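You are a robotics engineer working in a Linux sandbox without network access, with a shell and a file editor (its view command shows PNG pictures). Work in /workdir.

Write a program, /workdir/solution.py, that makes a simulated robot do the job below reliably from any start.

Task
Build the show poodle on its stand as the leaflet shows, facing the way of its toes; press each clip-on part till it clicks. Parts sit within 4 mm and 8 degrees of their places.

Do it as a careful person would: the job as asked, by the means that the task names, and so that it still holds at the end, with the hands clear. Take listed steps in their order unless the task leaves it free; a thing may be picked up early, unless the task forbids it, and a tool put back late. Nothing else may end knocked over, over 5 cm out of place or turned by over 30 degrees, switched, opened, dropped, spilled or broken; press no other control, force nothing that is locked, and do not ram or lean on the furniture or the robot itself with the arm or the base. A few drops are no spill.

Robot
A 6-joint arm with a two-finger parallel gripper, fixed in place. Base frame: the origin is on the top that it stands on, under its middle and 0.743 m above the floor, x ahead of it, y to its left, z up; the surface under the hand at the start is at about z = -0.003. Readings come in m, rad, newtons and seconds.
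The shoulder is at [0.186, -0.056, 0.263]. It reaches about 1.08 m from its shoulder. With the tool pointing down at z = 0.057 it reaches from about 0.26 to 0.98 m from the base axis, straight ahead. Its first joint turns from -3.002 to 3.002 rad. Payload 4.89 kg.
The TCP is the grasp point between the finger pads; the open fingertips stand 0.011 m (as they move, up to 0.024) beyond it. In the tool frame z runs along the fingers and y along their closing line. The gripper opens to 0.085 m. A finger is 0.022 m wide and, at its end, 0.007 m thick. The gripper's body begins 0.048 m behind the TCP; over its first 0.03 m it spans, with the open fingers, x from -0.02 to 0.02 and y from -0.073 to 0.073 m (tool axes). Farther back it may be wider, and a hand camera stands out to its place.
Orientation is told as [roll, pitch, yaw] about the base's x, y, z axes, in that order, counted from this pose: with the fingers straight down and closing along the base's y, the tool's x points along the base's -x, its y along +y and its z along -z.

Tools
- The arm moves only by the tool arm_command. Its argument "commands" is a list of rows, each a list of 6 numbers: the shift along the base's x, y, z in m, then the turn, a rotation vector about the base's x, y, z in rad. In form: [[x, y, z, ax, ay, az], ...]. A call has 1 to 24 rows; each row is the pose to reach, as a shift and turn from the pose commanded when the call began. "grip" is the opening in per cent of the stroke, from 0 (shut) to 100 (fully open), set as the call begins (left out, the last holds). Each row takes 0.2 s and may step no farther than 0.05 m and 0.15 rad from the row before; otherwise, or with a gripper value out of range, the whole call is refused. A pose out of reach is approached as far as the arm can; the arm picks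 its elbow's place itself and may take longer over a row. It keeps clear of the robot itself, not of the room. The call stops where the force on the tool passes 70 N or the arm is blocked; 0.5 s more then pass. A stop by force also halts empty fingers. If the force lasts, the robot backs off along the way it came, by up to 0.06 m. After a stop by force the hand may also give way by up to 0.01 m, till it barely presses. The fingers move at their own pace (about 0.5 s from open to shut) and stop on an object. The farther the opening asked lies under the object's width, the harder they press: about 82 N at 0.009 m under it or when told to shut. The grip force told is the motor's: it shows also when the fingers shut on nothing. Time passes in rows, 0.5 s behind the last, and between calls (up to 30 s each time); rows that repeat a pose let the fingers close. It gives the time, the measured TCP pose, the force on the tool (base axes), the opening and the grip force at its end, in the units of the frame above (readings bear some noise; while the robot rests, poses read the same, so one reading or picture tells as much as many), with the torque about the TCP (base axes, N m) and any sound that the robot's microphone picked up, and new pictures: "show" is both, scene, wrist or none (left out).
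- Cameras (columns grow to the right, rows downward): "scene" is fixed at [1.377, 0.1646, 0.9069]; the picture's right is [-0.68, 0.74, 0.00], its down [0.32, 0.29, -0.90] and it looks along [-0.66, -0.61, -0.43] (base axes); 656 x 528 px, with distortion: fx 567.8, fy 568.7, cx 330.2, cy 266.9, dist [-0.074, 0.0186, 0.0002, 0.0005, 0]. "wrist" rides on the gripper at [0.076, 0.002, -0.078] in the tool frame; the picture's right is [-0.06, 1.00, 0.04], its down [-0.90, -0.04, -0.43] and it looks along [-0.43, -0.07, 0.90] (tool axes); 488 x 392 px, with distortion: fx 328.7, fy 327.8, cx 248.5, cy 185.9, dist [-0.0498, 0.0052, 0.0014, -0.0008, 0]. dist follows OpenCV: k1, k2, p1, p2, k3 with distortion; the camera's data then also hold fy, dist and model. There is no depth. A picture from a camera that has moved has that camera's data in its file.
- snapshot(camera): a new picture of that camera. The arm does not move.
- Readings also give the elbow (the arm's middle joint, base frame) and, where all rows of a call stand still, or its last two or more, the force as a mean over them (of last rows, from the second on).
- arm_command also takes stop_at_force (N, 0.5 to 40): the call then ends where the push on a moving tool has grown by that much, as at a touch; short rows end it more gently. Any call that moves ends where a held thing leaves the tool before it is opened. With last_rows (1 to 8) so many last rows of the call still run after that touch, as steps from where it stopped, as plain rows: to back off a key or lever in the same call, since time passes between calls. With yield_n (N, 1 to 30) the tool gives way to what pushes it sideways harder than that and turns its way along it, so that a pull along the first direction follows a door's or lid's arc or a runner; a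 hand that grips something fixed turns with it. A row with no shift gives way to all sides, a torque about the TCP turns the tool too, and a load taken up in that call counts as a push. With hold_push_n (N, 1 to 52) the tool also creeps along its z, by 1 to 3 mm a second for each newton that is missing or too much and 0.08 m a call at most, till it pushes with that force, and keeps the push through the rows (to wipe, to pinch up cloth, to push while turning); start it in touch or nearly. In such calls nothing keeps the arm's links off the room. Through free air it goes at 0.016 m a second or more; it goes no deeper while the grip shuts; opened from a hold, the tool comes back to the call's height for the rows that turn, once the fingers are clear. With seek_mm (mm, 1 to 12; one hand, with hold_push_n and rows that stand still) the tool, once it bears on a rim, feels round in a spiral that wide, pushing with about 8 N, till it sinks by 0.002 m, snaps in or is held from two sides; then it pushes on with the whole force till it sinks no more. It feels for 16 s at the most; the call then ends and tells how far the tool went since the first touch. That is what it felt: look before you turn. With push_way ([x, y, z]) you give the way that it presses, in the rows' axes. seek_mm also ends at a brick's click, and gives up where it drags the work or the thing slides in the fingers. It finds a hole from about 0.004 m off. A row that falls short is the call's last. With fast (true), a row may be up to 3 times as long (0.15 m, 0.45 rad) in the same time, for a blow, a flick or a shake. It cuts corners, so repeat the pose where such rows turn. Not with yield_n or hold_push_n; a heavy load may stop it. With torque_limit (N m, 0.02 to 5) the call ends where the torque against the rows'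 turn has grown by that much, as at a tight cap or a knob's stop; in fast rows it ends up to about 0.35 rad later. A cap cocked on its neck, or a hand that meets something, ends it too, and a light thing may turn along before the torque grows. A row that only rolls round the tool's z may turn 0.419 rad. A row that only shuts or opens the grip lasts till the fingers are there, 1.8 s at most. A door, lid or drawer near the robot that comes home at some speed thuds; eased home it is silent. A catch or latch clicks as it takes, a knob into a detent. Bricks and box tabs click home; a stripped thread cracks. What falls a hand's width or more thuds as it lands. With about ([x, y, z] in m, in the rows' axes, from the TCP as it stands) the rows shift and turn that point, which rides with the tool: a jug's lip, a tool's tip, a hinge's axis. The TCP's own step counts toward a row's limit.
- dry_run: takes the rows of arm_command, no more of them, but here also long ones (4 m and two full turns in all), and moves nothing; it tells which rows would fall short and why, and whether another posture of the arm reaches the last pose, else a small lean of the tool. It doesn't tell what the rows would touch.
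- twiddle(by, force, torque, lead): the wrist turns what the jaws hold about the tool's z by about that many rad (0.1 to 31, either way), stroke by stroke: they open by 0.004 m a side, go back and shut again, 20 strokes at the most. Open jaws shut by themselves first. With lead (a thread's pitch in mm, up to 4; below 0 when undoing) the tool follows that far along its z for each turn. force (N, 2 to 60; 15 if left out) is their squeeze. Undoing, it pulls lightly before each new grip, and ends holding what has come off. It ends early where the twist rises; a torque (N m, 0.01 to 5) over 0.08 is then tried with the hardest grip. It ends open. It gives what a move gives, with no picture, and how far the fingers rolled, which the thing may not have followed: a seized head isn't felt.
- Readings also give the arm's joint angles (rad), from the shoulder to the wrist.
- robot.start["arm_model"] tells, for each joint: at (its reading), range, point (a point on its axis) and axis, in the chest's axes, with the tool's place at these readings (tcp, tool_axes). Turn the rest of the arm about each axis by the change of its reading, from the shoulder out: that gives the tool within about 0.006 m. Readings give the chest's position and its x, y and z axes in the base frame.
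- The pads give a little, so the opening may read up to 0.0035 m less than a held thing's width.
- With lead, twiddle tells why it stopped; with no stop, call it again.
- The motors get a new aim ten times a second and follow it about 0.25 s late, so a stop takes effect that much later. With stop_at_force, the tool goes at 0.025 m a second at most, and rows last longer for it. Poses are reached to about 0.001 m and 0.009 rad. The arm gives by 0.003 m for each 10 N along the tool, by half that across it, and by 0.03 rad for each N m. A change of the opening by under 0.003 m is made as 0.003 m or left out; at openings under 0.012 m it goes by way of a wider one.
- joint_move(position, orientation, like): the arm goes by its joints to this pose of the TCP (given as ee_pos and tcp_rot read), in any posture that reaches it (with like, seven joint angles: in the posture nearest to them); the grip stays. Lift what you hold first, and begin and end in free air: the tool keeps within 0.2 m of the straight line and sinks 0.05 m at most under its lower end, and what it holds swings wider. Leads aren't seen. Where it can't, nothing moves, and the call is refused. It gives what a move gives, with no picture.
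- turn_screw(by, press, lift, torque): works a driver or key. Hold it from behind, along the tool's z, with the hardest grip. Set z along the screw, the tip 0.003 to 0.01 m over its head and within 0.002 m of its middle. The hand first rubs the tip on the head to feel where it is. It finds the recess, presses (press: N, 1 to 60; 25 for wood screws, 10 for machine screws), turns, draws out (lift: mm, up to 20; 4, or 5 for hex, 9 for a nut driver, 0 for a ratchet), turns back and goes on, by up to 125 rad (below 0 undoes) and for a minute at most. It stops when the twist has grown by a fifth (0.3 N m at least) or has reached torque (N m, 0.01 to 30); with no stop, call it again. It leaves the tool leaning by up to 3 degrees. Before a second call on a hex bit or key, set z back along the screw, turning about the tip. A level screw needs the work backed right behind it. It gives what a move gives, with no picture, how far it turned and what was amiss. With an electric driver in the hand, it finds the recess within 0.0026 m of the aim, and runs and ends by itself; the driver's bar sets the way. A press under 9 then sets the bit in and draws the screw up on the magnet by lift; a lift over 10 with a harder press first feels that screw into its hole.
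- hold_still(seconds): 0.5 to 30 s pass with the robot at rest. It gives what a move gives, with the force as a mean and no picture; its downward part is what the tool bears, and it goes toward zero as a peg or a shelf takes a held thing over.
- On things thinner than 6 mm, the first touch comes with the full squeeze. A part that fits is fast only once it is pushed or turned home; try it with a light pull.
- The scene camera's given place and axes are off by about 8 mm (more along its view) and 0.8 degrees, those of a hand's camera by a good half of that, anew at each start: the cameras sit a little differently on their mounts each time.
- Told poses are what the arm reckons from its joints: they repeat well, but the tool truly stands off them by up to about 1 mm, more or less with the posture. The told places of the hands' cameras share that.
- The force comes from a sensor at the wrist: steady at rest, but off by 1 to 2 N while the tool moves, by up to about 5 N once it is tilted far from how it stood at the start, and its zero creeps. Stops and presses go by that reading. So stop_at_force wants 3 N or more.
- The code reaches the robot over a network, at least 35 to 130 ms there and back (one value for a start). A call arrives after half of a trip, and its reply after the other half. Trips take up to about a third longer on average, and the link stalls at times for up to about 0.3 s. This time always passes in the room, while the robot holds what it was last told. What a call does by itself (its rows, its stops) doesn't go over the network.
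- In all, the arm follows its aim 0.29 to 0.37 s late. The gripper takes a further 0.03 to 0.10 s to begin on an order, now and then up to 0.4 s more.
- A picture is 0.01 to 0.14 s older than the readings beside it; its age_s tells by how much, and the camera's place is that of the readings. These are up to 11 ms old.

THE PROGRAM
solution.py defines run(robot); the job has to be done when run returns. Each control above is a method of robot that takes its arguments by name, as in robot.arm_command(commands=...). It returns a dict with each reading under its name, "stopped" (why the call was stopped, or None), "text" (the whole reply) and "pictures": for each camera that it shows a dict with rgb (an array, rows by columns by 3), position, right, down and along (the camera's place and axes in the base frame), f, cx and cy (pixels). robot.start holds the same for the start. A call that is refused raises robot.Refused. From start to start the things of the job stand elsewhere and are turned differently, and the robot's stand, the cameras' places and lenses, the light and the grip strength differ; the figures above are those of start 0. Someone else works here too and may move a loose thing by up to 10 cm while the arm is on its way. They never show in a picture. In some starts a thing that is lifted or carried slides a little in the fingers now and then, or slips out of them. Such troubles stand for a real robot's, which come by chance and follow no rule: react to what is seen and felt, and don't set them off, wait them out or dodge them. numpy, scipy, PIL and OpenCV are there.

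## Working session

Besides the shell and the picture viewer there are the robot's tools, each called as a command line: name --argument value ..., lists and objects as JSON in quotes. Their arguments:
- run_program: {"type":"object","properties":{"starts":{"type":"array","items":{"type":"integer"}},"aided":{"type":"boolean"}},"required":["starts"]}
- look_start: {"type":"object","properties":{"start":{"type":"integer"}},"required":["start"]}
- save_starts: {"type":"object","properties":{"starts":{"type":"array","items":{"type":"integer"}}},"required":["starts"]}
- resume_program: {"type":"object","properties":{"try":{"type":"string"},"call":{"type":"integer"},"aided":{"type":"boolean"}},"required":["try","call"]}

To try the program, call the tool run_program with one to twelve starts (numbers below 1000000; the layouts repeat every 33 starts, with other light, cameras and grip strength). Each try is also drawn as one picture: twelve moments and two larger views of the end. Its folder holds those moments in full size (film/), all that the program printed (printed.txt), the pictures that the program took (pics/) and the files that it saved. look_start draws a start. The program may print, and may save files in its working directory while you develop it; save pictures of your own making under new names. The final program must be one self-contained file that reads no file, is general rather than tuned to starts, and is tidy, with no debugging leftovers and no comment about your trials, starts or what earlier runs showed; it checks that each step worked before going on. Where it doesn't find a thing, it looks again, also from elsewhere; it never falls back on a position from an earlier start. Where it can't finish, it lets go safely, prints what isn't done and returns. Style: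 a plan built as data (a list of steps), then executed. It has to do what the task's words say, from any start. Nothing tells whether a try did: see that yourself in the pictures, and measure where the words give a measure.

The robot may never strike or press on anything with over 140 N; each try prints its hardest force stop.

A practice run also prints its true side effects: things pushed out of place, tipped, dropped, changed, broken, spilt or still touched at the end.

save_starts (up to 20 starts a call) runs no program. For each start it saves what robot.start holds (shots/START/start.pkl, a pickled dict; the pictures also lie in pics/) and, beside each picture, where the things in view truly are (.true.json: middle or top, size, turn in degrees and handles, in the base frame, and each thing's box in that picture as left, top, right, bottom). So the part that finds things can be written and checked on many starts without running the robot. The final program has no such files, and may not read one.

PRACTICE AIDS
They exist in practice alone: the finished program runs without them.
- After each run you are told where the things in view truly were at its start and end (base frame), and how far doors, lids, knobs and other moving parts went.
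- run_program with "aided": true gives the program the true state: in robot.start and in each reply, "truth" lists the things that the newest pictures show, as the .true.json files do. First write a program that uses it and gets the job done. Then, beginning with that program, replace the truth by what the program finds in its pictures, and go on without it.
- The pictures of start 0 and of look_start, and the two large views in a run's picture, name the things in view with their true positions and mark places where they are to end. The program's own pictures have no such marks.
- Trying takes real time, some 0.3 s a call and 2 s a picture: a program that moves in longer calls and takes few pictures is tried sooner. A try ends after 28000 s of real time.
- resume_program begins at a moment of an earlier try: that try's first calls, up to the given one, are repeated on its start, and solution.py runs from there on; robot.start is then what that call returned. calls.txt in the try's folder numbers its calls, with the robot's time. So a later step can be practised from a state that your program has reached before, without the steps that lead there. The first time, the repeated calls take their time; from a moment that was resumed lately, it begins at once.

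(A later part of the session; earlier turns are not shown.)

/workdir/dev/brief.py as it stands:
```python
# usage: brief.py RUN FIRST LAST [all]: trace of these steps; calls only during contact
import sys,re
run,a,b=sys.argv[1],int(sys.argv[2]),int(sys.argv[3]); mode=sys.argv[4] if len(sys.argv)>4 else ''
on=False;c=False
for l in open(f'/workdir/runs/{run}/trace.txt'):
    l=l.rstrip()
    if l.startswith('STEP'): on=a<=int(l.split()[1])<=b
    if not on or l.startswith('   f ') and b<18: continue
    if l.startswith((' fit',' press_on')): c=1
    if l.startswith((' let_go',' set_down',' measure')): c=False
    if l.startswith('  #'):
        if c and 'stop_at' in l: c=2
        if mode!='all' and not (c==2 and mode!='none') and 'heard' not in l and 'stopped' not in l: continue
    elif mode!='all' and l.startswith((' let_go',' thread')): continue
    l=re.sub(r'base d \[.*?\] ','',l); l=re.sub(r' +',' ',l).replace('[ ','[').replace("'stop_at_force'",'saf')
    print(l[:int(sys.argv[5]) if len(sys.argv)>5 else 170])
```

run_program --starts '[1,2,4,7]' --aided true

```text
start 1: the program ran to its end; ended at 1534 s after 888 calls; force stops 1, the hardest at 93 N; side effects: none; picture: runs/018_start1/film.png
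truly, at the start (base frame, m): poodle stand middle [0.376, -0.517, 0.032], turned -166.0 degrees; ankle cuff middle [0.273, -0.874, 0.015], turned -123.0 degrees; ankle cuff middle [0.28, -0.821, 0.015], turned -141.0 degrees; ankle cuff middle [0.346, -0.794, 0.015], turned 155.0 degrees; ankle cuff middle [0.363, -0.741, 0.015], turned 115.0 degrees; poodle body middle [0.43, -0.82, 0.056], turned -123.0 degrees; poodle neck middle [0.493, -0.2, 0.022], turned -173.0 degrees; mane ring middle [0.546, -0.202, 0.013], turned 128.0 degrees; model collar middle [0.508, -0.306, 0.007], turned -95.0 degrees; foreleg middle [0.237, -0.681, 0.004], turned 142.0 degrees; foreleg middle [0.31, -0.66, 0.008], turned 151.0 degrees; hind leg middle [0.248, -0.76, 0.015], turned -32.0 degrees; hind leg middle [0.182, -0.738, 0.007], turned 71.0 degrees; poodle head middle [0.417, -0.32, 0.026], turned -141.0 degrees; poodle ear middle [0.25, -0.239, 0.005], turned 28.0 degrees; poodle ear middle [0.313, -0.277, 0.02], turned -165.0 degrees
truly, at the end (base frame, m): poodle stand middle [0.374, -0.515, 0.032], turned -167.0 degrees; ankle cuff middle [0.328, -0.545, 0.038], turned -93.0 degrees; ankle cuff middle [0.32, -0.511, 0.038], turned -94.0 degrees; ankle cuff middle [0.421, -0.487, 0.038], turned 173.0 degrees; ankle cuff middle [0.429, -0.52, 0.038], turned 114.0 degrees; poodle body middle [0.411, -0.377, 0.053], turned 61.0 degrees; mane ring middle [0.436, -0.332, 0.067], turned 16.0 degrees; model collar middle [0.436, -0.334, 0.082], turned 90.0 degrees; foreleg middle [0.328, -0.544, 0.086], turned 13.0 degrees; foreleg middle [0.32, -0.511, 0.086], turned -26.0 degrees; hind leg middle [0.429, -0.52, 0.086], turned -26.0 degrees; hind leg middle [0.421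, -0.487, 0.086], turned -128.0 degrees; poodle head middle [0.442, -0.321, 0.121], turned 60.0 degrees; poodle ear middle [0.25, -0.239, 0.005], turned 28.0 degrees; poodle ear middle [0.313, -0.277, 0.02], turned -165.0 degrees; topknot middle [0.589, -0.349, 0.007], turned 167.0 degrees
Not done: the stand was not found again; still to be fitted: head, ear, ear, topknot, tail, pompom

start 2: the program ran to its end; ended at 1386 s after 803 calls; force stops 1, the hardest at 74 N; side effects: none; picture: runs/018_start2/film.png
truly, at the start (base frame, m): poodle stand middle [0.591, -0.36, 0.034], turned -40.0 degrees; ankle cuff middle [0.671, -0.555, 0.015], turned -168.0 degrees; ankle cuff middle [0.691, -0.601, 0.015], turned -48.0 degrees; ankle cuff middle [0.64, -0.598, 0.015], turned 175.0 degrees; ankle cuff middle [0.723, -0.472, 0.015], turned 95.0 degrees; poodle body middle [0.834, -0.649, 0.057], turned -4.0 degrees; poodle neck middle [0.421, -0.149, 0.022], turned 54.0 degrees; mane ring middle [0.515, 0.016, 0.011], turned 0.0 degrees; model collar middle [0.616, -0.026, 0.006], turned -66.0 degrees; foreleg middle [0.56, -0.581, 0.01], turned 86.0 degrees; foreleg middle [0.495, -0.652, 0.002], turned 48.0 degrees; hind leg middle [0.542, -0.731, 0.011], turned -171.0 degrees; hind leg middle [0.559, -0.636, 0.014], turned 28.0 degrees; poodle head middle [0.504, -0.12, 0.027], turned -157.0 degrees; poodle ear middle [0.266, -0.141, 0.004], turned 155.0 degrees; poodle ear middle [0.455, -0.049, 0.02], turned -17.0 degrees
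truly, at the end (base frame, m): poodle stand middle [0.591, -0.36, 0.034], turned -40.0 degrees; ankle cuff middle [0.559, -0.309, 0.04], turned 148.0 degrees; ankle cuff middle [0.622, -0.412, 0.04], turned 79.0 degrees; ankle cuff middle [0.535, -0.337, 0.04], turned -170.0 degrees; ankle cuff middle [0.647, -0.383, 0.04], turned 67.0 degrees; poodle body middle [0.484, -0.035, 0.073], turned 9.0 degrees; mane ring middle [0.544, -0.024, 0.071], turned 38.0 degrees; model collar middle [0.548, -0.024, 0.088], turned -69.0 degrees; foreleg middle [0.622, -0.412, 0.094], turned -14.0 degrees; foreleg middle [0.647, -0.384, 0.094], turned 9.0 degrees; hind leg middle [0.534, -0.337, 0.094], turned 56.0 degrees; hind leg middle [0.559, -0.309, 0.094], turned 44.0 degrees; poodle head middle [0.571, -0.024, 0.127], turned -5.0 degrees; poodle ear middle [0.266, -0.141, 0.004], turned 155.0 degrees; poodle ear middle [0.429, -0.064, 0.012], turned -62.0 degrees; topknot middle [0.691, -0.077, 0.006], turned 73.0 degrees
Not done: the stand was not found again; still to be fitted: head, ear, ear, topknot, tail, pompom

start 4: the simulator could not run this start; take another

start 7: the program ran to its end; ended at 1586 s after 877 calls; force stops 12, the hardest at 149 N; side effects: none; picture: runs/018_start7/film.png
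truly, at the start (base frame, m): poodle stand middle [0.5, -0.442, 0.036], turned -154.0 degrees; ankle cuff middle [0.512, -0.843, 0.017], turned 150.0 degrees; ankle cuff middle [0.358, -0.206, 0.017], turned -57.0 degrees; ankle cuff middle [0.526, -0.654, 0.017], turned 38.0 degrees; poodle body middle [0.634, -0.7, 0.062], turned -68.0 degrees; poodle neck middle [0.637, -0.13, 0.016], turned 179.0 degrees; mane ring middle [0.557, -0.128, 0.014], turned -60.0 degrees; model collar middle [0.602, -0.238, 0.008], turned -132.0 degrees; foreleg middle [0.456, -0.7, 0.013], turned -57.0 degrees; foreleg middle [0.43, -0.736, 0.013], turned -56.0 degrees; hind leg middle [0.354, -0.787, 0.009], turned 171.0 degrees; hind leg middle [0.303, -0.874, 0.009], turned 133.0 degrees; poodle head middle [0.502, -0.29, 0.029], turned -147.0 degrees; poodle ear middle [0.23, -0.193, 0.006], turned -125.0 degrees; poodle ear middle [0.378, -0.285, 0.022], turned 170.0 degrees; topknot middle [0.442, -0.108, 0.017], turned 147.0 degrees
truly, at the end (base frame, m): poodle stand middle [0.5, -0.441, 0.036], turned -153.0 degrees; ankle cuff middle [0.44, -0.45, 0.042], turned 18.0 degrees; ankle cuff middle [0.542, -0.399, 0.042], turned 36.0 degrees; ankle cuff middle [0.559, -0.432, 0.042], turned 84.0 degrees; poodle body middle [0.551, -0.17, 0.062], turned -109.0 degrees; mane ring middle [0.531, -0.225, 0.073], turned -16.0 degrees; model collar middle [0.531, -0.225, 0.09], turned -87.0 degrees; foreleg middle [0.441, -0.45, 0.095], turned -74.0 degrees; foreleg middle [0.457, -0.483, 0.095], turned -66.0 degrees; hind leg middle [0.559, -0.433, 0.095], turned -141.0 degrees; hind leg middle [0.542, -0.399, 0.095], turned 50.0 degrees; poodle head middle [0.525, -0.241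, 0.131], turned -112.0 degrees; poodle ear middle [0.23, -0.193, 0.006], turned -125.0 degrees; poodle ear middle [0.379, -0.285, 0.022], turned 170.0 degrees; topknot middle [0.443, -0.109, 0.017], turned 147.0 degrees; poodle tail middle [0.438, -0.182, 0.009], turned 117.0 degrees
Not done: head: the arm was stopped on its way (stopped in row 5: the force on the tool passed its limit at 92 N (the readings are from after the stop); the commanded pose is now the measured one); still to be fitted: head, ear, ear, topknot, tail, pompom
```

```bash
cd /workdir; for s in 1 2 7; do echo "=== $s"; python3 dev/brief.py 018_start$s 12 12 | grep -v "home" | sed 's/ t[0-9]* / /' | cut -c1-150 | head -42; done
```

```text
=== 1
STEP 12 head call 831 1439 cpu 369
 measure head [415.3 -321.3 27.1] moved [0.3 0.3 -0.2] tilt 0 err [-1.7 -1.3 1.1] truetilt 0 like 0.98 views 2
 grasp w43.3 o59.3 m2.1 tilt0 slant0 0
 gap 42.8/66 True
 load d [-0. 0.1 0.4] rot [0.2 0.3 0.1] slant 0.2 agree 0.89 err [-0.8 -0.8 1.1] truetilt 0
 fit
 load d [-0. 0. 0.] rot [0.2 0. -0. ] slant 0.4 agree 0.87 err [-1.2 0.2 0.5] truetilt 0
 model d [0. 0.4 -0. ] yaw -0.14 agree 0.86 True err [-0.5 -0.3 2.9] truetilt 0
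 load d [-0.6 -0. 0.1] rot [-0. 0.1 -0.1] slant 0.4 agree 0.85 err [-1.3 -1.1 0.4] truetilt 0
 model d [-0.1 -0.4 0. ] yaw 0.02 agree 0.88 True err [-0.6 -0.7 2.9] truetilt 0
 #854 7 [-0.1 -0.2 -8.5] {saf: 6} -> [320.4 -527.6 252.8] F [0.1, 2.0, 3.6] gap 42.8/67
 #855 2 [-0.1 0.1 1.1] -> [320.4 -527.5 252.9] F [0.3, 1.6, 1.8] gap 42.8/66
 #856 4 [0. 0. -8.5] {saf: 12} -> [320.1 -527.8 248. ] F [1.1, 1.5, 8.3] gap 42.8/66
 #857 2 [0. -0. 2.9] -> [320.6 -527.6 248. ] F [-0.2, 0.8, 3.4] gap 42.8/66
 #858 2 [-0.1 -0.1 1. ] -> [320.6 -527.5 248. ] F [0.8, 1.5, 1.1] gap 42.8/66
 #859 3 [0. 0. -3.6] {saf: 12} -> [320.5 -527.6 248. ] F [0.6, 2.6, 7.6] gap 42.8/66
 #860 2 [-0. 0.1 2.6] -> [320.3 -527.5 248. ] F [1.5, 0.5, 4.0] gap 42.8/65
 #861 2 [0.1 -0.2 1.2] -> [320.4 -527.5 248. ] F [0.8, 0.8, 1.7] gap 42.8/65
 #862 3 [0. 0. -3.6] {saf: 12} -> [320.4 -527.7 248. ] F [0.5, 2.0, 8.6] gap 42.8/66
 #863 2 [-0. 0.1 3. ] -> [320.4 -527.6 248. ] F [0.8, 0.9, 1.8] gap 42.8/66
 #864 3 [0. 0. -3.6] {saf: 12} -> [320.4 -527.8 247.8] F [0.1, 2.5, 10.3] gap 42.8/66
 #865 6 [0. 0. 24.7] -> [320.2 -527.4 268.5] F [1.0, 1.0, 0.0] gap 42.8/66
 #866 pic align
 load d [0. 0.2 0.1] rot [-0.1 0.1 0. ] slant 0.4 agree 0.82 err [-1.7 -0.6 -0.1] truetilt 1
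 model d [0. 0. 0.] yaw 0.00 agree 0.44 False err [-0.6 -0.7 2.9] truetilt 0
 #867 5 [0. 0. 40.] -> [320.5 -527.1 308.5] F [0.8, 1.3, -0.3] gap 42.8/66
 #869 11 [48.7 174.6 -8.7] -> [368.9 -352.3 300. ] F [0.8, 1.4, -0.6] gap 42.8/66
 #870 pic look
 #872 21 [118.9 -249.3 28.1] -> [487.7 -601.6 327.9] F [0.9, 1.6, 0.3] gap 42.8/66
 #873 8 [4.1 -26.3 -28.3] -> [491.5 -628.3 300.6] F [1.2, 1.5, 0.7] gap 42.8/66
 #874 pic look
 #876 17 [31. 179. -0.8] -> [523.1 -449. 299.5] F [1.5, 1.3, -0.7] gap 42.8/65
 #877 pic look
 #879 21 [-128.2 -68.2 57.6] -> [394.8 -517.2 357.4] F [1.4, 1.7, -0.7] gap 42.8/66
 #880 10 [-55.6 -17.3 -0.3] -> [338.5 -534.6 356.1] F [1.5, 1.7, -0.3] gap 42.8/66
 #881 pic look
 set_down
 #884 5 [-14.8 22.4 -106.4] -> [443.7 -333.4 131.8] F [0.9, 1.4, -0.7] gap 42.4/55 {'stopped': 'stopped in row 4: the force on the tool passed its lim
 TROUBLE the arm was stopped on its way (stopped in row 4: the force on the tool passed its limit at 93 N (the readings are from after the stop); the 
 #885 21 [0. 0. -102.5] {saf: 5} -> [444.2 -333.6 126.7] F [0.2, 1.5, 1.4] gap 42.4/70 {'stopped': 'row 4:force', 'stops so far': '1, the hardest at 9
END call 888 1534 cpu 385
=== 2
STEP 12 head call 667 1154 cpu 217
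 measure head [502.5 -119.9 27.5] moved [-0.3 -0.1 0. ] tilt 1 err [-1.5 0.1 0.5] truetilt 0 like 0.94 views 2
 grasp w48.2 o64.2 m5.2 tilt1 slant0 0
 gap 47.6/58 True
 load d [-0.6 0.2 0.3] rot [0.1 1.3 -0.5] slant 1.2 agree 0.88 err [-1.1 1. 0.9] truetilt 0
 fit
 load d [-0.1 0. 0.1] rot [-0.1 0.3 -0. ] slant 1.5 agree 0.87 err [-0.2 -0.3 0.4] truetilt 1
 model d [-1.2 0. 0. ] yaw 0.14 agree 0.89 True err [-0.2 0. 2. ] truetilt 0
 load d [0. -0. 0.3] rot [0.1 -0.2 -0.1] slant 1.4 agree 0.85 err [-0.1 -1.2 0.1] truetilt 1
 model d [-0.1 -0. 0. ] yaw 0.04 agree 0.89 True err [-0.3 -0. 2. ] truetilt 0
 #695 7 [0.1 0.8 -8.8] {saf: 6} -> [638.7 -399.7 271. ] F [0.7, -0.9, 2.8] gap 47.6/58
 #696 2 [-0. -0.1 1. ] -> [638.7 -399.7 271. ] F [0.4, -1.0, 2.8] gap 47.6/58
 #697 2 [-0.1 -0.1 1. ] -> [638.1 -399.3 271.1] F [0.9, -0.6, 0.4] gap 47.6/58
 #698 5 [0. 0. -10.8] {saf: 12} -> [638.7 -400.3 270.5] F [-0.1, -0.2, 3.0] gap 47.6/58 {'stopped': 'row 5:force'}
 #699 2 [-0.2 0. 1.1] -> [638.6 -400.2 270.8] F [0.2, 0.1, 1.1] gap 47.6/57
 #700 5 [0. 0. -10.5] {saf: 12} -> [639.1 -400.7 270.3] F [-0.4, -0.1, 3.2] gap 47.6/57 {'stopped': 'row 5:force'}
 #701 2 [-0.2 0.1 1.1] -> [639. -400.6 270.6] F [-0.1, 0.1, 1.2] gap 47.6/57
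 #702 5 [0. 0. -10.3] {saf: 12} -> [639.7 -401.1 270.4] F [-0.5, 0.7, 2.9] gap 47.6/58 {'stopped': 'row 5:force'}
 #703 2 [-0.2 0.2 1. ] -> [639.6 -401. 270.6] F [-0.1, 0.3, 1.1] gap 47.6/58
 #704 5 [0. 0. -10.3] {saf: 12} -> [640. -401.4 270.4] F [0.2, 0.3, 2.6] gap 47.6/58 {'stopped': 'row 5:force'}
 #705 5 [0. 0. 19.7] -> [639.9 -401.4 288.7] F [0.6, -0.6, -0.8] gap 47.6/58
 #706 pic align
 load d [0.2 0.1 -0. ] rot [-0.1 -0.2 -0.1] slant 1.2 agree 0.86 err [0.4 -1.3 0.3] truetilt 1
 model d [0.3 -0.1 0. ] yaw -0.06 agree 0.87 True err [0. -0.1 2. ] truetilt 0
 #707 2 [-1.2 1.5 -8.7] -> [638.6 -400.1 280. ] F [0.2, -0.8, 0.0] gap 47.6/57
 #708 2 [0.1 0.2 0. ] -> [638.8 -399.9 280.1] F [0.2, -0.5, 0.4] gap 47.6/58
 #709 2 [-0.1 -0. -0.1] -> [638.5 -400.1 279.9] F [0.2, -0.6, -0.2] gap 47.6/57
 #710 pic align
 load d [-0. -0.2 -0.1] rot [0.2 0.1 -0. ] slant 1.3 agree 0.86 err [0.1 -0.8 -0.2] truetilt 1
 model d [-0.1 0.3 0. ] yaw 0.01 agree 0.86 True err [-0. 0.2 2. ] truetilt 0
 #711 2 [0.1 0.4 -2. ] -> [639.1 -399.2 277.9] F [0.0, -0.7, 0.2] gap 47.6/58
 #712 2 [-0.5 -0.5 0. ] -> [638.7 -400.1 277.9] F [0.3, -0.6, 0.4] gap 47.6/58
 #713 2 [-0.1 0.4 0. ] -> [638.6 -400.1 277.8] F [0.7, -0.8, 0.2] gap 47.6/57
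 #714 7 [0. 0.4 -8.9] {saf: 6} -> [638.4 -399.5 270.5] F [0.5, -0.8, 3.4] gap 47.6/57
 #715 2 [-0. 0. 1.2] -> [638.5 -399.5 270.7] F [0.6, -1.1, 1.1] gap 47.6/57
 #716 5 [0. 0. -10.6] {saf: 12} -> [638.6 -399.5 270.2] F [0.3, -0.5, 3.4] gap 47.6/57 {'stopped': 'row 5:force'}
 #717 2 [-0.1 0. 1.2] -> [638.6 -399.5 270.5] F [0.6, -0.4, 1.5] gap 47.6/58
 #718 5 [0. 0. -10.4] {saf: 12} -> [639.1 -400. 270.4] F [-0.3, -0.5, 2.6] gap 47.6/58 {'stopped': 'row 5:force'}
 #719 2 [-0.1 0. 0.9] -> [639. -399.9 270.7] F [-0.3, 0.0, 0.9] gap 47.6/57
 #720 5 [0. 0. -10.6] {saf: 12} -> [639.3 -400.3 270.3] F [-0.4, -0.4, 2.6] gap 47.6/57 {'stopped': 'row 5:force'}
 #721 2 [-0.2 0.1 0.9] -> [639.2 -400.2 270.6] F [0.0, 0.0, 0.8] gap 47.6/58
 #722 5 [0. 0. -10.5] {saf: 12} -> [639.5 -400.4 270.3] F [-0.1, -0.2, 2.5] gap 47.6/57 {'stopped': 'row 5:force'}
=== 7
STEP 12 head call 781 1394 cpu 295
 measure head [500.4 -290.3 29.7] moved [0.3 0.2 0.3] tilt 0 err [-1.6 -0.3 0.7] truetilt 0 like 0.94 views 2
 grasp w47.3 o63.3 m4.4 tilt0 slant0 0
 gap 46.8/41 True
 load d [-0.7 0.5 0.5] rot [-0.2 1. 0.3] slant 1.1 agree 0.88 err [-1.2 -0.7 0.2] truetilt 0
 fit
 load d [-0.6 -0. 0.2] rot [0.1 -0.2 -0. ] slant 0.9 agree 0.81 err [-0.3 0.1 0.1] truetilt 1
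 model d [0.2 0.6 0. ] yaw 0.07 agree 0.91 True err [-0.9 -0.2 1.8] truetilt 0
 load d [-0.1 -0.2 0.3] rot [0.1 0.2 0.1] slant 1.2 agree 0.84 err [-0.4 0.3 0.3] truetilt 1
 model d [0.1 -0.1 0. ] yaw 0.03 agree 0.90 True err [-0.7 -0.2 1.8] truetilt 0
 #806 7 [-0.1 -0.1 -8.6] {saf: 6} -> [444.8 -467.4 268.8] F [-1.0, -0.3, 2.8] gap 46.8/41
 #807 2 [0. 0. 1.2] -> [444.6 -467.6 269.3] F [-1.3, -0.3, 0.2] gap 46.8/40
 #808 5 [0. 0. -10.2] {saf: 12} -> [444.9 -468. 262.7] F [-1.8, 0.6, 8.9] gap 46.8/42
 #809 2 [-0.1 0.2 3.5] -> [444.4 -467.3 262.7] F [-0.3, -1.0, 0.9] gap 46.8/40
 #810 3 [0. 0. -3.6] {saf: 12} -> [444.6 -467.8 262.5] F [-0.4, -0.9, 6.4] gap 46.8/42
 #811 2 [0.1 -0. 2.6] -> [444.6 -467.7 262.6] F [-0.6, -1.1, 3.0] gap 46.8/41
 #812 2 [0.1 -0.1 1.3] -> [444.7 -467.7 262.6] F [-1.1, -0.6, 0.4] gap 46.8/41
 #813 3 [0. 0. -3.5] {saf: 12} -> [444.8 -467.9 262.5] F [-1.7, 0.6, 6.9] gap 46.8/41
 #814 2 [-0.1 0.2 2.8] -> [444.6 -467.7 262.6] F [-0.8, -0.9, 0.5] gap 46.8/40
 #815 3 [0. 0. -3.5] {saf: 12} -> [444.5 -467.8 262.5] F [-0.7, -0.6, 8.5] gap 46.8/41
 #816 7 [0. 0. 26.2] -> [444.7 -467.3 284.6] F [-1.2, -0.1, -2.5] gap 46.8/40
 #817 pic align
 load d [0.2 0.1 0.1] rot [0.1 -0.4 0.1] slant 0.8 agree 0.80 err [-0.5 0. -0.2] truetilt 2
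 model d [-0.3 -0.2 0. ] yaw -0.01 agree 0.74 True err [-1. -0.4 1.8] truetilt 0
 #818 2 [0. -0.4 -5.9] -> [444.9 -467.5 278.7] F [-1.2, -0.7, -2.1] gap 46.8/41
 #819 2 [-0.2 -0.2 -0. ] -> [445. -467.4 278.9] F [-1.2, -0.3, -2.1] gap 46.8/40
 #820 2 [-0.3 -0.3 -0.2] -> [444. -468.3 278.9] F [-1.9, -0.6, -1.3] gap 46.8/41
 #821 pic align
 load d [-0. -0.1 0.4] rot [0.1 0.2 0.1] slant 1.0 agree 0.82 err [-0.1 0. -0.3] truetilt 1
 model d [-0. -0.2 0. ] yaw 0.04 agree 0.75 True err [-1. -0.5 1.8] truetilt 0
 #822 2 [0.6 0.4 -1.8] -> [444.8 -467.4 276.8] F [-1.2, -0.6, -1.9] gap 46.8/41
 #823 2 [-0.2 -0.5 0.3] -> [444.7 -467.5 277.2] F [-1.0, -0.3, -1.6] gap 46.8/41
 #824 2 [-0.1 -0.4 -0.1] -> [444.2 -468.5 277.5] F [-1.0, -0.3, -2.2] gap 46.8/41
 #825 8 [0.4 0.6 -9.4] {saf: 6} -> [444.9 -467.8 267.3] F [-0.7, -0.3, -2.1] gap 46.8/40
 #826 4 [0. 0. -7.7] {saf: 12} -> [445. -467.9 263. ] F [-2.0, 0.4, 5.8] gap 46.8/42
 #827 2 [-0.1 0.1 3. ] -> [445. -467.8 263.1] F [-1.2, -0.5, -2.1] gap 46.8/41
 #828 3 [0. 0. -3.5] {saf: 12} -> [445. -468.1 262.9] F [-2.2, 0.4, 6.4] gap 46.8/41
 #829 2 [-0.2 0.1 3.3] -> [444.7 -467.3 263. ] F [-0.4, -1.0, 0.6] gap 46.8/41
 #830 2 [0.1 -0.1 1.1] -> [444.8 -467.3 263.1] F [-1.1, -0.5, -2.4] gap 46.8/41
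 #831 3 [0. 0. -3.5] {saf: 12} -> [445. -467.8 262.8] F [-0.9, -0.6, 4.1] gap 46.8/41
 #832 2 [0. -0. 2.4] -> [444.9 -468. 262.9] F [-1.1, -0.8, 0.1] gap 46.8/41
 #833 3 [0. 0. -3.3] {saf: 12} -> [445. -468.1 262.9] F [-1.8, 0.4, 6.8] gap 46.8/41
```

```bash
cd /workdir && ls -la --time-style=full-iso runs/018_start*/{trace.txt,state0.pkl,state4.pkl,state8.pkl,state12.pkl,film.png} 2>&1 | awk '{print $7,$9}' | cut -c1-8,19-; for s in 1 2 4 7; do grep "STEP\|END" runs/018_start$s/trace.txt | awk '{printf "%s:%s/%s/%s ", $2, $(NF-4),$(NF-2),$NF}'; echo; done; tail -20 runs/018_start4/trace.txt | cut -c1-200; nproc; uptime; ps aux --sort=-%cpu | head -5 | cut -c1-150
```

```text
00:00:00 runs/018_start1/film.png
13:27:19 runs/018_start1/state0.pkl
13:54:06 runs/018_start1/state12.pkl
13:33:22 runs/018_start1/state4.pkl
13:49:25 runs/018_start1/state8.pkl
13:57:41 runs/018_start1/trace.txt
00:00:00 runs/018_start2/film.png
13:27:25 runs/018_start2/state0.pkl
13:47:38 runs/018_start2/state12.pkl
13:33:20 runs/018_start2/state4.pkl
13:42:12 runs/018_start2/state8.pkl
13:55:29 runs/018_start2/trace.txt
13:27:23 runs/018_start4/state0.pkl
13:34:36 runs/018_start4/state4.pkl
15:41:19 runs/018_start4/trace.txt
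00:00:00 runs/018_start7/film.png
13:27:24 runs/018_start7/state0.pkl
13:51:45 runs/018_start7/state12.pkl
13:34:59 runs/018_start7/state4.pkl
13:46:18 runs/018_start7/state8.pkl
14:00:30 runs/018_start7/trace.txt
0:55/79/43 1:98/185/65 2:141/257/80 3:185/325/89 4:228/393/102 5:293/504/127 6:450/818/238 7:544/970/269 8:666/1193/335 9:708/1250/338 10:748/1316/351 11:791/1385/362 12:831/1439/369 call:888/1534/385 
0:54/80/46 1:92/178/62 2:129/242/75 3:168/304/86 4:231/402/95 5:299/521/118 6:368/646/142 7:445/781/161 8:507/888/178 9:544/944/182 10:582/1014/196 11:624/1087/208 12:667/1154/217 call:803/1386/248 
0:54/78/45 1:96/189/65 2:135/253/79 3:173/318/93 4:240/440/118 5:327/594/149 6:385/699/174 
0:57/81/46 1:106/195/67 2:154/280/83 3:208/365/91 4:289/509/113 5:349/631/145 6:414/754/173 7:509/931/214 8:598/1103/259 9:638/1160/262 10:682/1232/273 11:743/1333/287 12:781/1394/295 call:877/1586/372 
 TROUBLE there is no place to put it down
 set_down
 TROUBLE there is no place to put it down
 set_down
 TROUBLE there is no place to put it down
 set_down
 TROUBLE there is no place to put it down
 set_down
 TROUBLE there is no place to put it down
 set_down
 TROUBLE there is no place to put it down
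 set_down
 TROUBLE there is no place to put it down
 set_down
 TROUBLE there is no place to put it down
 set_down
 TROUBLE there is no place to put it down
 TROUBLE foreleg: there is no place to put it down
 set_down
 TROUBLE there is no place to put it down
2
 15:41:50 up  6:22,  0 users,  load average: 0.61, 0.90, 0.97
USER       PID %CPU %MEM    VSZ   RSS TTY      STAT START   TIME COMMAND
root      3673  0.3  0.0      0     0 ?        I    13:06   0:30 [kdamond.0]
root         1  0.2  0.3  65260 13316 ?        S<Ll 09:19   1:01 /process_api --firecracker-init --addr 0.0.0.0:2024 --max-ws-buffer-size 32768 --bloc
root      3920  0.0  0.0      0     0 ?        I    15:41   0:00 [kworker/0:2-virtio_vsock]
```

```bash
cd /workdir && python3 dev/brief.py 017_start0 12 12 | sed 's/ t[0-9]* / /; s/{.stops so.*//' | cut -c1-120 | head -36; python3 dev/brief.py 018_start2 12 12 | sed 's/ t[0-9]* / /' | cut -c1-130 | sed -n '55,85p'; grep home runs/018_start[127]/trace.txt | tail -12 | cut -c1-70
```

```text
STEP 12 head call 890 1381 cpu 40
 measure head [343.7 -240.9 29.4] moved [0.2 0.3 0.3] tilt 0 err [1.7 -0.9 0.4] truetilt 0 like 0.96 views 2
 grasp w42.8 o58.8 m1.8 tilt0 slant0 0
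 gap 42.5/68 True
 load d [-0.1 -0.1 0.6] rot [0.4 0.3 -0.5] slant 0.6 agree 0.92 err [1.4 -0.3 -0.2] truetilt 0
 fit
 load d [-0.4 0.2 0.1] rot [-0.2 -0.3 0.1] slant 0.3 agree 0.89 err [1. -0.9 -0.2] truetilt 1
 model d [-0.7 1.6 -0. ] yaw -0.15 agree 0.78 True err [-1.2 1.4 1.8] truetilt 0
 home [287.5 -547.5 242.4]
 load d [0.6 -0.2 0. ] rot [0. -0.1 -0. ] slant 0.4 agree 0.85 err [0.3 -0.8 0.1] truetilt 0
 model d [-0.1 -0.2 -0. ] yaw 0.05 agree 0.78 True err [-1.3 1.2 1.8] truetilt 0
 home [288. -547.9 242.5]
 #917 8 [-0.5 -0.1 -9.7] {saf: 6} -> [287.7 -548.6 252.4] F [0.9, -2.6, 2.1] gap 42.5/68 
 #918 2 [0.3 -0.3 1. ] -> [287.8 -548.7 252.3] F [0.4, -1.2, 0.4] gap 42.5/67 
 #919 4 [0. 0. -7.8] {saf: 12} -> [288. -548.7 246.5] F [2.2, -2.3, 4.5] gap 42.5/67 
 #920 2 [0.5 -0.3 1.9] -> [288.2 -548.8 246.4] F [0.7, -1.4, 0.4] gap 42.5/67 
 #921 2 [0.3 -0.1 -2.7] -> [288.3 -549. 244.8] F [0.5, -0.2, 3.0] gap 42.5/67 
 #922 2 [0.2 0. -2.7] -> [288.4 -549.1 242.2] F [-0.3, -0.4, 3.1] gap 42.5/68 {'heard': 'snap', 'stops so far': '1, the 
 #923 2 [0.1 0. 1.3] -> [288.3 -549. 242.2] F [-1.0, -0.8, 0.3] gap 42.5/67 
 fit PULL
 #924 2 [0. 0. 0.2] {saf: 10} -> [288.4 -549. 242.2] F [-0.4, -1.1, 0.0] gap 42.5/68 
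 #925 2 [0. 0. 1.] -> [288.4 -548.6 242.9] F [-0.5, -0.8, -1.3] gap 42.5/67 
 #926 2 [0. 0. 1.] -> [288.4 -548.9 243.8] F [-1.0, -0.5, -1.3] gap 42.5/68 
 #927 2 [0. 0. 1.] -> [288.5 -548.8 245.3] F [-0.8, -0.4, -1.2] gap 42.5/68 
 #928 2 [0. 0. 1.] -> [288.4 -548.8 245.8] F [-1.2, -0.2, -1.7] gap 42.5/67 
 #929 2 [0. 0. 1.] -> [288.3 -548.8 246.8] F [-0.7, -0.5, -1.3] gap 42.5/67 
 #930 4 [0.1 -0.2 -4.6] -> [288.5 -548.9 242.3] F [-0.1, -0.7, -0.9] gap 42.5/67 
 #931 2 [0. 0. -2.7] -> [288.7 -549.1 242.1] F [-0.1, 0.5, 4.0] gap 42.5/67 
 #932 2 [0. 0.2 -2.7] -> [288.7 -549.4 242.1] F [-0.2, 1.4, 10.8] gap 42.5/68 
 #933 2 [-0. 0.3 -2.7] -> [288.7 -549.1 242.1] F [-1.1, 1.0, 14.8] gap 42.5/68 
 #934 2 [-0.1 0.3 -2.7] -> [288.7 -549.2 242.1] F [-1.1, 1.5, 21.4] gap 42.5/68 
 #935 2 [-0.1 0.3 -2.7] -> [288.9 -549.5 242.1] F [-1.1, 2.4, 28.0] gap 42.5/68 
 #936 2 [-0.1 0.5 -1.1] -> [288.7 -549.3 242. ] F [-0.4, 2.3, 30.2] gap 42.5/68 
 #937 3 [-0. 0.4 11.5] -> [288.4 -548.5 242. ] F [0.2, -2.9, 3.6] gap 42.5/68 
 #938 2 [0. -0.3 1.4] -> [288.6 -548.4 242. ] F [-0.1, -3.3, 1.6] gap 42.5/67 
 #939 2 [0. -0.4 0.6] -> [288.2 -548.3 242.3] F [1.1, -2.9, 0.5] gap 42.5/66 
 model d [0.1 0.2 0. ] yaw 0.02 agree 0.87 True err [0.1 0.1 2. ] truetilt 0
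 home [638.7 -399.8 258.3]
 #727 2 [-0.1 0.3 -2. ] -> [638.7 -400.1 277.9] F [0.0, -0.5, 0.2] gap 47.6/58
 #728 7 [0. 0.3 -8.8] {saf: 6} -> [639. -399.5 270.8] F [-0.2, -0.3, 4.1] gap 47.6/57
 #729 2 [-0. 0. 1.5] -> [639. -399.5 271. ] F [0.2, -0.3, 1.2] gap 47.6/58
 #730 5 [0. 0. -10.7] {saf: 12} -> [639. -399.6 270.5] F [-0.3, -0.2, 3.6] gap 47.6/58 {'stopped': 'row 5:force'}
 #731 2 [-0. 0. 1.3] -> [639. -399.6 270.8] F [0.2, -0.3, 1.2] gap 47.6/57
 #732 5 [0. 0. -10.5] {saf: 12} -> [639. -400. 270.4] F [-0.3, -0.2, 2.8] gap 47.6/58 {'stopped': 'row 5:force'}
 #733 2 [-0. 0. 1.] -> [639. -400. 270.7] F [-0.4, 0.1, 1.0] gap 47.6/57
 #734 5 [0. 0. -10.4] {saf: 12} -> [639.4 -400.6 270.3] F [-0.6, 0.0, 2.4] gap 47.6/57 {'stopped': 'row 5:force'}
 #735 5 [0. 0. -10.] {saf: 12} -> [639.7 -400.9 270.3] F [0.2, -0.1, 3.0] gap 47.6/58 {'stopped': 'row 5:force'}
 #736 5 [0. 0. 19.8] -> [639.4 -400.7 288.8] F [0.5, -0.9, -0.6] gap 47.6/58
 TROUBLE it would not go onto its pin
 set_down
 load d [-0.1 -0.1 -0.4] rot [-0.1 -0.3 -0.2] slant 0.8 agree 0.91 err [-0.3 -0.8 0.1] truetilt 1
 home [531.6 -1.9 33.7]
 #742 7 [-0.1 -0.1 -5.4] {saf: 3} -> [531.6 -1.8 33.9] F [0.3, -0.7, 1.0] gap 47.6/57 {'stopped': 'row 7:force'}
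 measure head [546.5 -11.3 27.7] moved [1. 0.3 0.6] tilt 0 err [1.5 -0.3 0.7] truetilt 0 like 0.97 views 2
 grasp w48.2 o64.2 m5.2 tilt0 slant0 0
 gap 47.6/59 True
 load d [0.3 0.4 0.2] rot [0. -0.7 0.3] slant 1.0 agree 0.85 err [1.3 -0.1 1.1] truetilt 0
 fit
 load d [-0.2 -0.2 0.2] rot [0.2 0.9 -0.5] slant 0.3 agree 0.81 err [1.1 -0.3 0.8] truetilt 1
 model d [0.4 -0.2 0. ] yaw -0.22 agree 0.92 True err [0.4 -0.1 2. ] truetilt 0
 home [637.9 -400.3 258.7]
 load d [-0.2 0.1 0.1] rot [0.1 0. -0. ] slant 0.2 agree 0.83 err [1.6 0.4 0.1] truetilt 0
 model d [-0. 0.1 0. ] yaw 0.05 agree 0.93 True err [0.4 -0. 2. ] truetilt 0
 home [637.6 -400.2 258.8]
 #770 7 [0.1 0.1 -8.8] {saf: 6} -> [637.4 -400.4 271.6] F [0.3, -0.1, 4.2] gap 47.6/58
 #771 2 [0. 0.1 1.5] -> [637.4 -400.4 271.6] F [0.2, -0.1, 3.0] gap 47.6/58
 #772 2 [-0. 0.1 1. ] -> [637.4 -400.4 271.9] F [0.1, -0.4, 1.1] gap 47.6/57
runs/018_start7/trace.txt: home [ 443.5 -467.7  222.1]
runs/018_start7/trace.txt: home [ 443.8 -467.6  222.1]
runs/018_start7/trace.txt: home [ 445.2 -467.6  202.4]
runs/018_start7/trace.txt: home [ 445.3 -467.8  202.7]
runs/018_start7/trace.txt: home [ 444.7 -467.8  228. ]
runs/018_start7/trace.txt: home [ 445.3 -467.6  228.1]
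runs/018_start7/trace.txt: home [ 444.7 -467.7  256.8]
runs/018_start7/trace.txt: home [ 444.7 -467.5  257.1]
runs/018_start7/trace.txt: home [ 444.7 -467.7  257.2]
runs/018_start7/trace.txt: home [ 444.6 -467.9  257.6]
runs/018_start7/trace.txt: home [ 444.6 -467.9  257.2]
runs/018_start7/trace.txt: home [ 444.5 -467.6  257.4]
```

```bash
cd /workdir && wc -l src/*.py dev/* 2>/dev/null; cat src/00_head.py src/15_parts.py
```

```text
    97 src/00_head.py
    46 src/10_solids.py
   160 src/15_parts.py
   233 src/20_vision.py
    55 src/30_mats.py
   221 src/32_find.py
    77 src/40_kin.py
    34 src/42_hand.py
    87 src/44_room.py
   214 src/46_arm.py
   231 src/50_survey.py
   421 src/60_build.py
    16 dev/brief.py
     7 dev/build.sh
    87 dev/debug.py
    14 dev/draw.py
     7 dev/ed.py
    63 dev/exp_survey.py
   110 dev/fitshape.py
    13 dev/geo.py
    31 dev/hooks.py
    34 dev/lib0.py
     4 dev/load.py
    16 dev/mont.py
    51 dev/show.py
    33 dev/t_find.py
    16 dev/things0.py
    14 dev/tr.py
  2392 total
"""Builds the show poodle on its stand, as its leaflet shows.

The hand camera surveys the bench and is calibrated on what it sees. Parts are found by fitting
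the outlines of their shapes to the pictures. A part that lies is first stood up on a free spot;
then it is taken from above, measured in the hand, set on its pin and pressed home.
"""
import itertools
from collections import namedtuple
from contextlib import suppress
from functools import cached_property

import cv2
import numpy as np
from scipy import ndimage
from scipy.spatial import ConvexHull, cKDTree
from scipy.spatial.transform import Rotation

MM = 0.001
EX, EY, EZ = np.eye(3)
TOOL_DOWN = np.diag([-1.0, 1.0, -1.0])


class Trouble(Exception):
    """Something did not work out; it may be tried again."""


class Lost(Exception):
    """Something that the job needs is nowhere to be seen."""


def best_first(entries):
    """Tuples that begin with a score, sorted."""
    return sorted(entries, key=lambda entry: -entry[0])


# ---------------------------------------------------------------------------------- geometry

def unit(v):
    v = np.asarray(v, float)
    return v / np.maximum(np.linalg.norm(v, axis=-1, keepdims=True), 1e-12)


def length(v):
    return np.linalg.norm(v, axis=-1)


def turn(rotvec):
    return Rotation.from_rotvec(rotvec).as_matrix()


def rotvec_of(matrix):
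    return Rotation.from_matrix(matrix).as_rotvec()


def heading(angle):
    return np.array([np.cos(angle), np.sin(angle), 0.0])


def bearing(v):
    return float(np.arctan2(v[1], v[0]))


def angle_between(a, b):
    return float(np.arccos(np.clip(unit(a) @ unit(b), -1, 1)))


def swing(a, b):
    """The shortest rotation that takes direction a to direction b."""
    axis = np.cross(a, b)
    if length(axis) < 1e-9:
        axis = np.cross(a, EX if abs(unit(a)[0]) < 0.9 else EY)
    return turn(unit(axis) * angle_between(a, b))


class Pose:
    """A rigid transform."""

    def __init__(self, p=(0, 0, 0), R=None):
        self.p = np.array(p, float)
        self.R = np.eye(3) if R is None else np.array(R, float)

    def __matmul__(self, other):
        return Pose(self.p + self.R @ other.p, self.R @ other.R)

    def __call__(self, points):
        return np.asarray(points) @ self.R.T + self.p

    def inverse(self):
        return Pose(-self.R.T @ self.p, self.R.T)

    def shifted(self, shift):
        return Pose(self.p + shift, self.R)

    def towards(self, other, share):
        return Pose(self.p + share * (other.p - self.p), turn(share * rotvec_of(other.R @ self.R.T)) @ self.R)


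class Kind:
    """A sort of part: upright, its axis is z and its underside lies at z = 0.

    grip: height (mm) at which it is taken; aside: how far (mm) off the pads' middle; leans: angles
    (degrees) of its axis in its ways of resting; jaws: closing directions (degrees), where it is not
    round; clips: whether it clicks; reversible: whether it is alike at both ends.
    """

    def __init__(self, name, pieces, grip=0, leans=(0,), aside=0, jaws=None, clips=False, reversible=False):
        self.name, self.pieces, self.grip, self.aside = name, pieces, grip * MM, aside * MM
        self.leans, self.jaws, self.clips, self.reversible = leans, jaws, clips, reversible
        self.colour = pieces[0].colour
        self.soft = self.colour == "yellow"
        self.bead = self.soft and not reversible  # its outline hardly tells where its bore is
        self.points = np.vstack([piece.points for piece in pieces])
        self.centre = (self.points.min(0) + self.points.max(0)) / 2
        self.radius = length(self.points - self.centre).max()

    @cached_property
    def cloud(self):
        """Points all over the surface, a few mm apart."""
        points, spacing = [], max(2.5 * MM, self.radius / 30)
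        for piece in self.pieces:
            if piece.facing is None:
                for a, b, c in piece.points[ConvexHull(piece.points).simplices]:
                    shares = np.linspace(0, 1, int(max(length(b - a), length(c - a), length(c - b)) * 1.5 / spacing) + 2)
                    u, v = (grid.reshape(-1, 1) for grid in np.meshgrid(shares, shares))
                    points.append(a + u * (b - a) + u * v * (c - b))
        points = np.vstack(points)
        return points[np.unique((points / spacing).round(), axis=0, return_index=True)[1]]


def stand_pieces():
    pieces = [joined([lathe([(3.2, 15), (15, 15)], "plate", (x, y, 0)) for x in (-89.6, 89.6) for y in (-39.7, 39.7)])]
    for x, y in FEET:
        pieces += [lathe([(15, 12), (19.6, 13.8), (30, 9.8), (32.5, 9)], "pink", (x, y, 0)), pin(3, 32.5, 82, at=(x, y, 0))]
        pieces += [ball(5.35, 5.35, 19.3, "pink", at=(x + ahead, y + aside, 0), rings=7)
                   for ahead, aside in ((15.6, 0), (12.8, 7), (12.8, -7))]
    return pieces


def body_pieces():
    sections = [(-83.5, 7, 6, 38), (-80, 15, 13, 37.5), (-72, 24, 19.5, 36.5), (-58, 27.5, 22.5, 36), (-40, 26, 21, 37.2),
                (-20, 22.5, 18.4, 39), (0, 24.2, 21.4, 36.5), (20, 27, 24.6, 34.3), (40, 28.6, 25, 34.6),
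                (58, 28.5, 25, 35), (72, 24.3, 22, 36), (80, 17.6, 16.5, 36.4), (85.3, 9.5, 7, 37)]
    angles = np.arange(32) * np.pi / 16
    rings = [np.c_[np.full(32, x), wide * np.cos(angles), z + high * np.sin(angles)] for x, wide, high, z in sections]
    return ([Piece(np.vstack(rings[a:b + 1]), "pink") for a, b in ((6, 12), (5, 6), (4, 5), (0, 4))]
            + [lathe([(0, 10.8), (30, 10.8)], "pink", (x, y, 0)) for x, y in FEET]
            + [lathe([(45, 16), (57.5, 16)], "pink", (58, 0, 0)), pin(4, 57.5, 115.5, at=(58, 0, 0)),
               lathe([(45, 8.7), (57.5, 8.7)], "pink", (-68, 0, 0)), pin(2.6, 57.5, 70.5, at=(-68, 0, 0))])


def head_pieces():
    return [lathe([(0, 14.4), (8.7, 21), (20, 23), (32, 20.2), (39.8, 13.2)], "pink"),
            lathe([(10, 13.4), (52.2, 8.55)], "pink", (0, 0, 15.4), EX), block((-5, 5), (-41, 41), (0, 2.6), "pink"),
            pin(2.6, 39.8, 52), pin(2.6, 2.6, 20.6, at=(0, 36, 0)), pin(2.6, 2.6, 20.6, at=(0, -36, 0)),
            ball(4, 4, 18.4, "steel", at=(53.2, 0, 0), rings=7)]


def leg_pieces(thigh):
    return [lathe(thigh, "pink"), lathe([(0, 8.6), thigh[0]], "pink"), pin(3.6, 62, 74.4, "pink"), mouth(3.4, 0, -1)]


def ring_pieces(outside, bore, height):
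    return [outside, mouth(bore, height, 1), mouth(bore, 0, -1)]


FEET = ((-55, 18), (-55, -18), (55, 18), (55, -18))
STAND = Kind("stand", stand_pieces(), jaws=())
CUFF = Kind("ankle cuff", ring_pieces(ball(16.9, 18.3, 14, "yellow", 0, 28), 3.3, 28), 14, (0, 90), reversible=True)
HIND_LEG = Kind("hind leg", leg_pieces([(27.2, 8.6), (43.5, 15.25), (54.2, 16.6), (62.2, 13.9)]), 50, (0, 82), clips=True)
FORELEG = Kind("foreleg", leg_pieces([(26.4, 8.6), (58.2, 11), (62.1, 10.6)]), 50, (0, 88), clips=True)
BODY = Kind("body", body_pieces(), 36, jaws=(90, -90))
NECK = Kind("neck", ring_pieces(lathe([(0, 11), (42, 11)], "pink"), 4.35, 42), 25, (0, 90), reversible=True)
MANE = Kind("mane ring", ring_pieces(ball(29.15, 16.75, 11, "yellow", 0, 22), 11.5, 22), 11, reversible=True)
COLLAR = Kind("collar", ring_pieces(lathe([(0, 16.55), (11, 16.55)], "red"), 11.5, 11), 7, (0, 90), reversible=True)
HEAD = Kind("head", head_pieces(), 20, jaws=(63, -63, 117, -117), clips=True)
EAR = Kind("ear", [ball(12.1, 21.9, 16.4, "yellow", 0), mouth(3, 0, -1)], 18, (0, 88), aside=4, clips=True)
TOPKNOT = Kind("topknot", [ball(21.4, 16.1, 12, "yellow", 0), mouth(3, 0, -1)], 12, (0, 180), clips=True)
TAIL = Kind("tail", [lathe([(0, 7.05), (19.7, 6.6), (36, 5.1)], "pink"), pin(2.6, 36, 47), mouth(3, 0, -1)], 21, (0, 91),
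            clips=True)
POMPOM = Kind("pompom", [ball(14.6, 14.2, 10.65, "yellow", 0), mouth(3, 0, -1)], 10.65, (0, 180), clips=True)


class Thing:
    """A part of some kind, at a pose and in the kit's size."""

    def __init__(self, kind, pose, scale=1.0):
        self.kind, self.pose, self.scale = kind, pose, scale
        self.pieces = kind.pieces

    def at(self, pose):
        return Thing(self.kind, pose, self.scale)

    def world(self, points):
        return self.pose(np.asarray(points) * self.scale)

    def local(self, points):
        return self.pose.inverse()(points) / self.scale

    @property
    def centre(self):
        return self.world(self.kind.centre)

    @property
    def axis(self):
        return self.pose.R[:, 2]

    @property
    def cloud(self):
        return self.world(self.kind.cloud)

    def nudge(self, shift, rotvec=(0, 0, 0), growth=0.0):
        centre, R = self.centre + shift, turn(rotvec) @ self.pose.R
        self.scale += growth
        self.pose = Pose(centre - R @ self.kind.centre * self.scale, R)

    def squash(self, way, width):
        """Flattens the outline along `way`, as fingers that are `width` apart do to a soft part."""
        way = self.pose.R.T @ way
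        share = np.clip(1 - width / (np.ptp(self.kind.points @ way) * self.scale), 0, 0.12)
        self.pieces = [Piece((piece.points - share * np.outer((piece.points - self.kind.centre) @ way, way)) / MM,
                             piece.colour, piece.facing) for piece in self.kind.pieces]

    def shows_in(self, view):
        return bool(view.holds(view.project(self.world(self.kind.points[::8]))).any())

    def overlaps(self, other, eye):
        a, b = self.centre - eye, other.centre - eye
        return angle_between(a, b) < 1.2 * (self.kind.radius / length(a) + other.kind.radius / length(b))

    def contains(self, points, margin=0.0):
        local = self.local(points)
        inside = np.zeros(len(local), bool)
        for piece in self.pieces:
            near = length(local - piece.centre) < piece.radius + margin
            if piece.facing is None and near.any():
                inside[near] |= (local[near] @ piece.planes[:, :3].T + piece.planes[:, 3]).max(1) < margin
        return inside


class Group(Thing):
    """Several things as one, in the frame of the first."""

    def __init__(self, members):
        first = members[0]
        pieces = [Piece(first.local(thing.world(piece.points)) / MM, piece.colour)
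                  for thing in members for piece in thing.pieces if piece.facing is None]
        super().__init__(Kind("group", pieces), first.pose, first.scale)
        self.members = members

    def take_along(self):
        """Moves the members to where the group now is."""
        before = self.members[0].pose
        change = Pose(self.pose.p, turn(rotvec_of(self.pose.R @ before.R.T))) @ Pose(-before.p)
        for thing in self.members:
            thing.pose = change @ thing.pose
```

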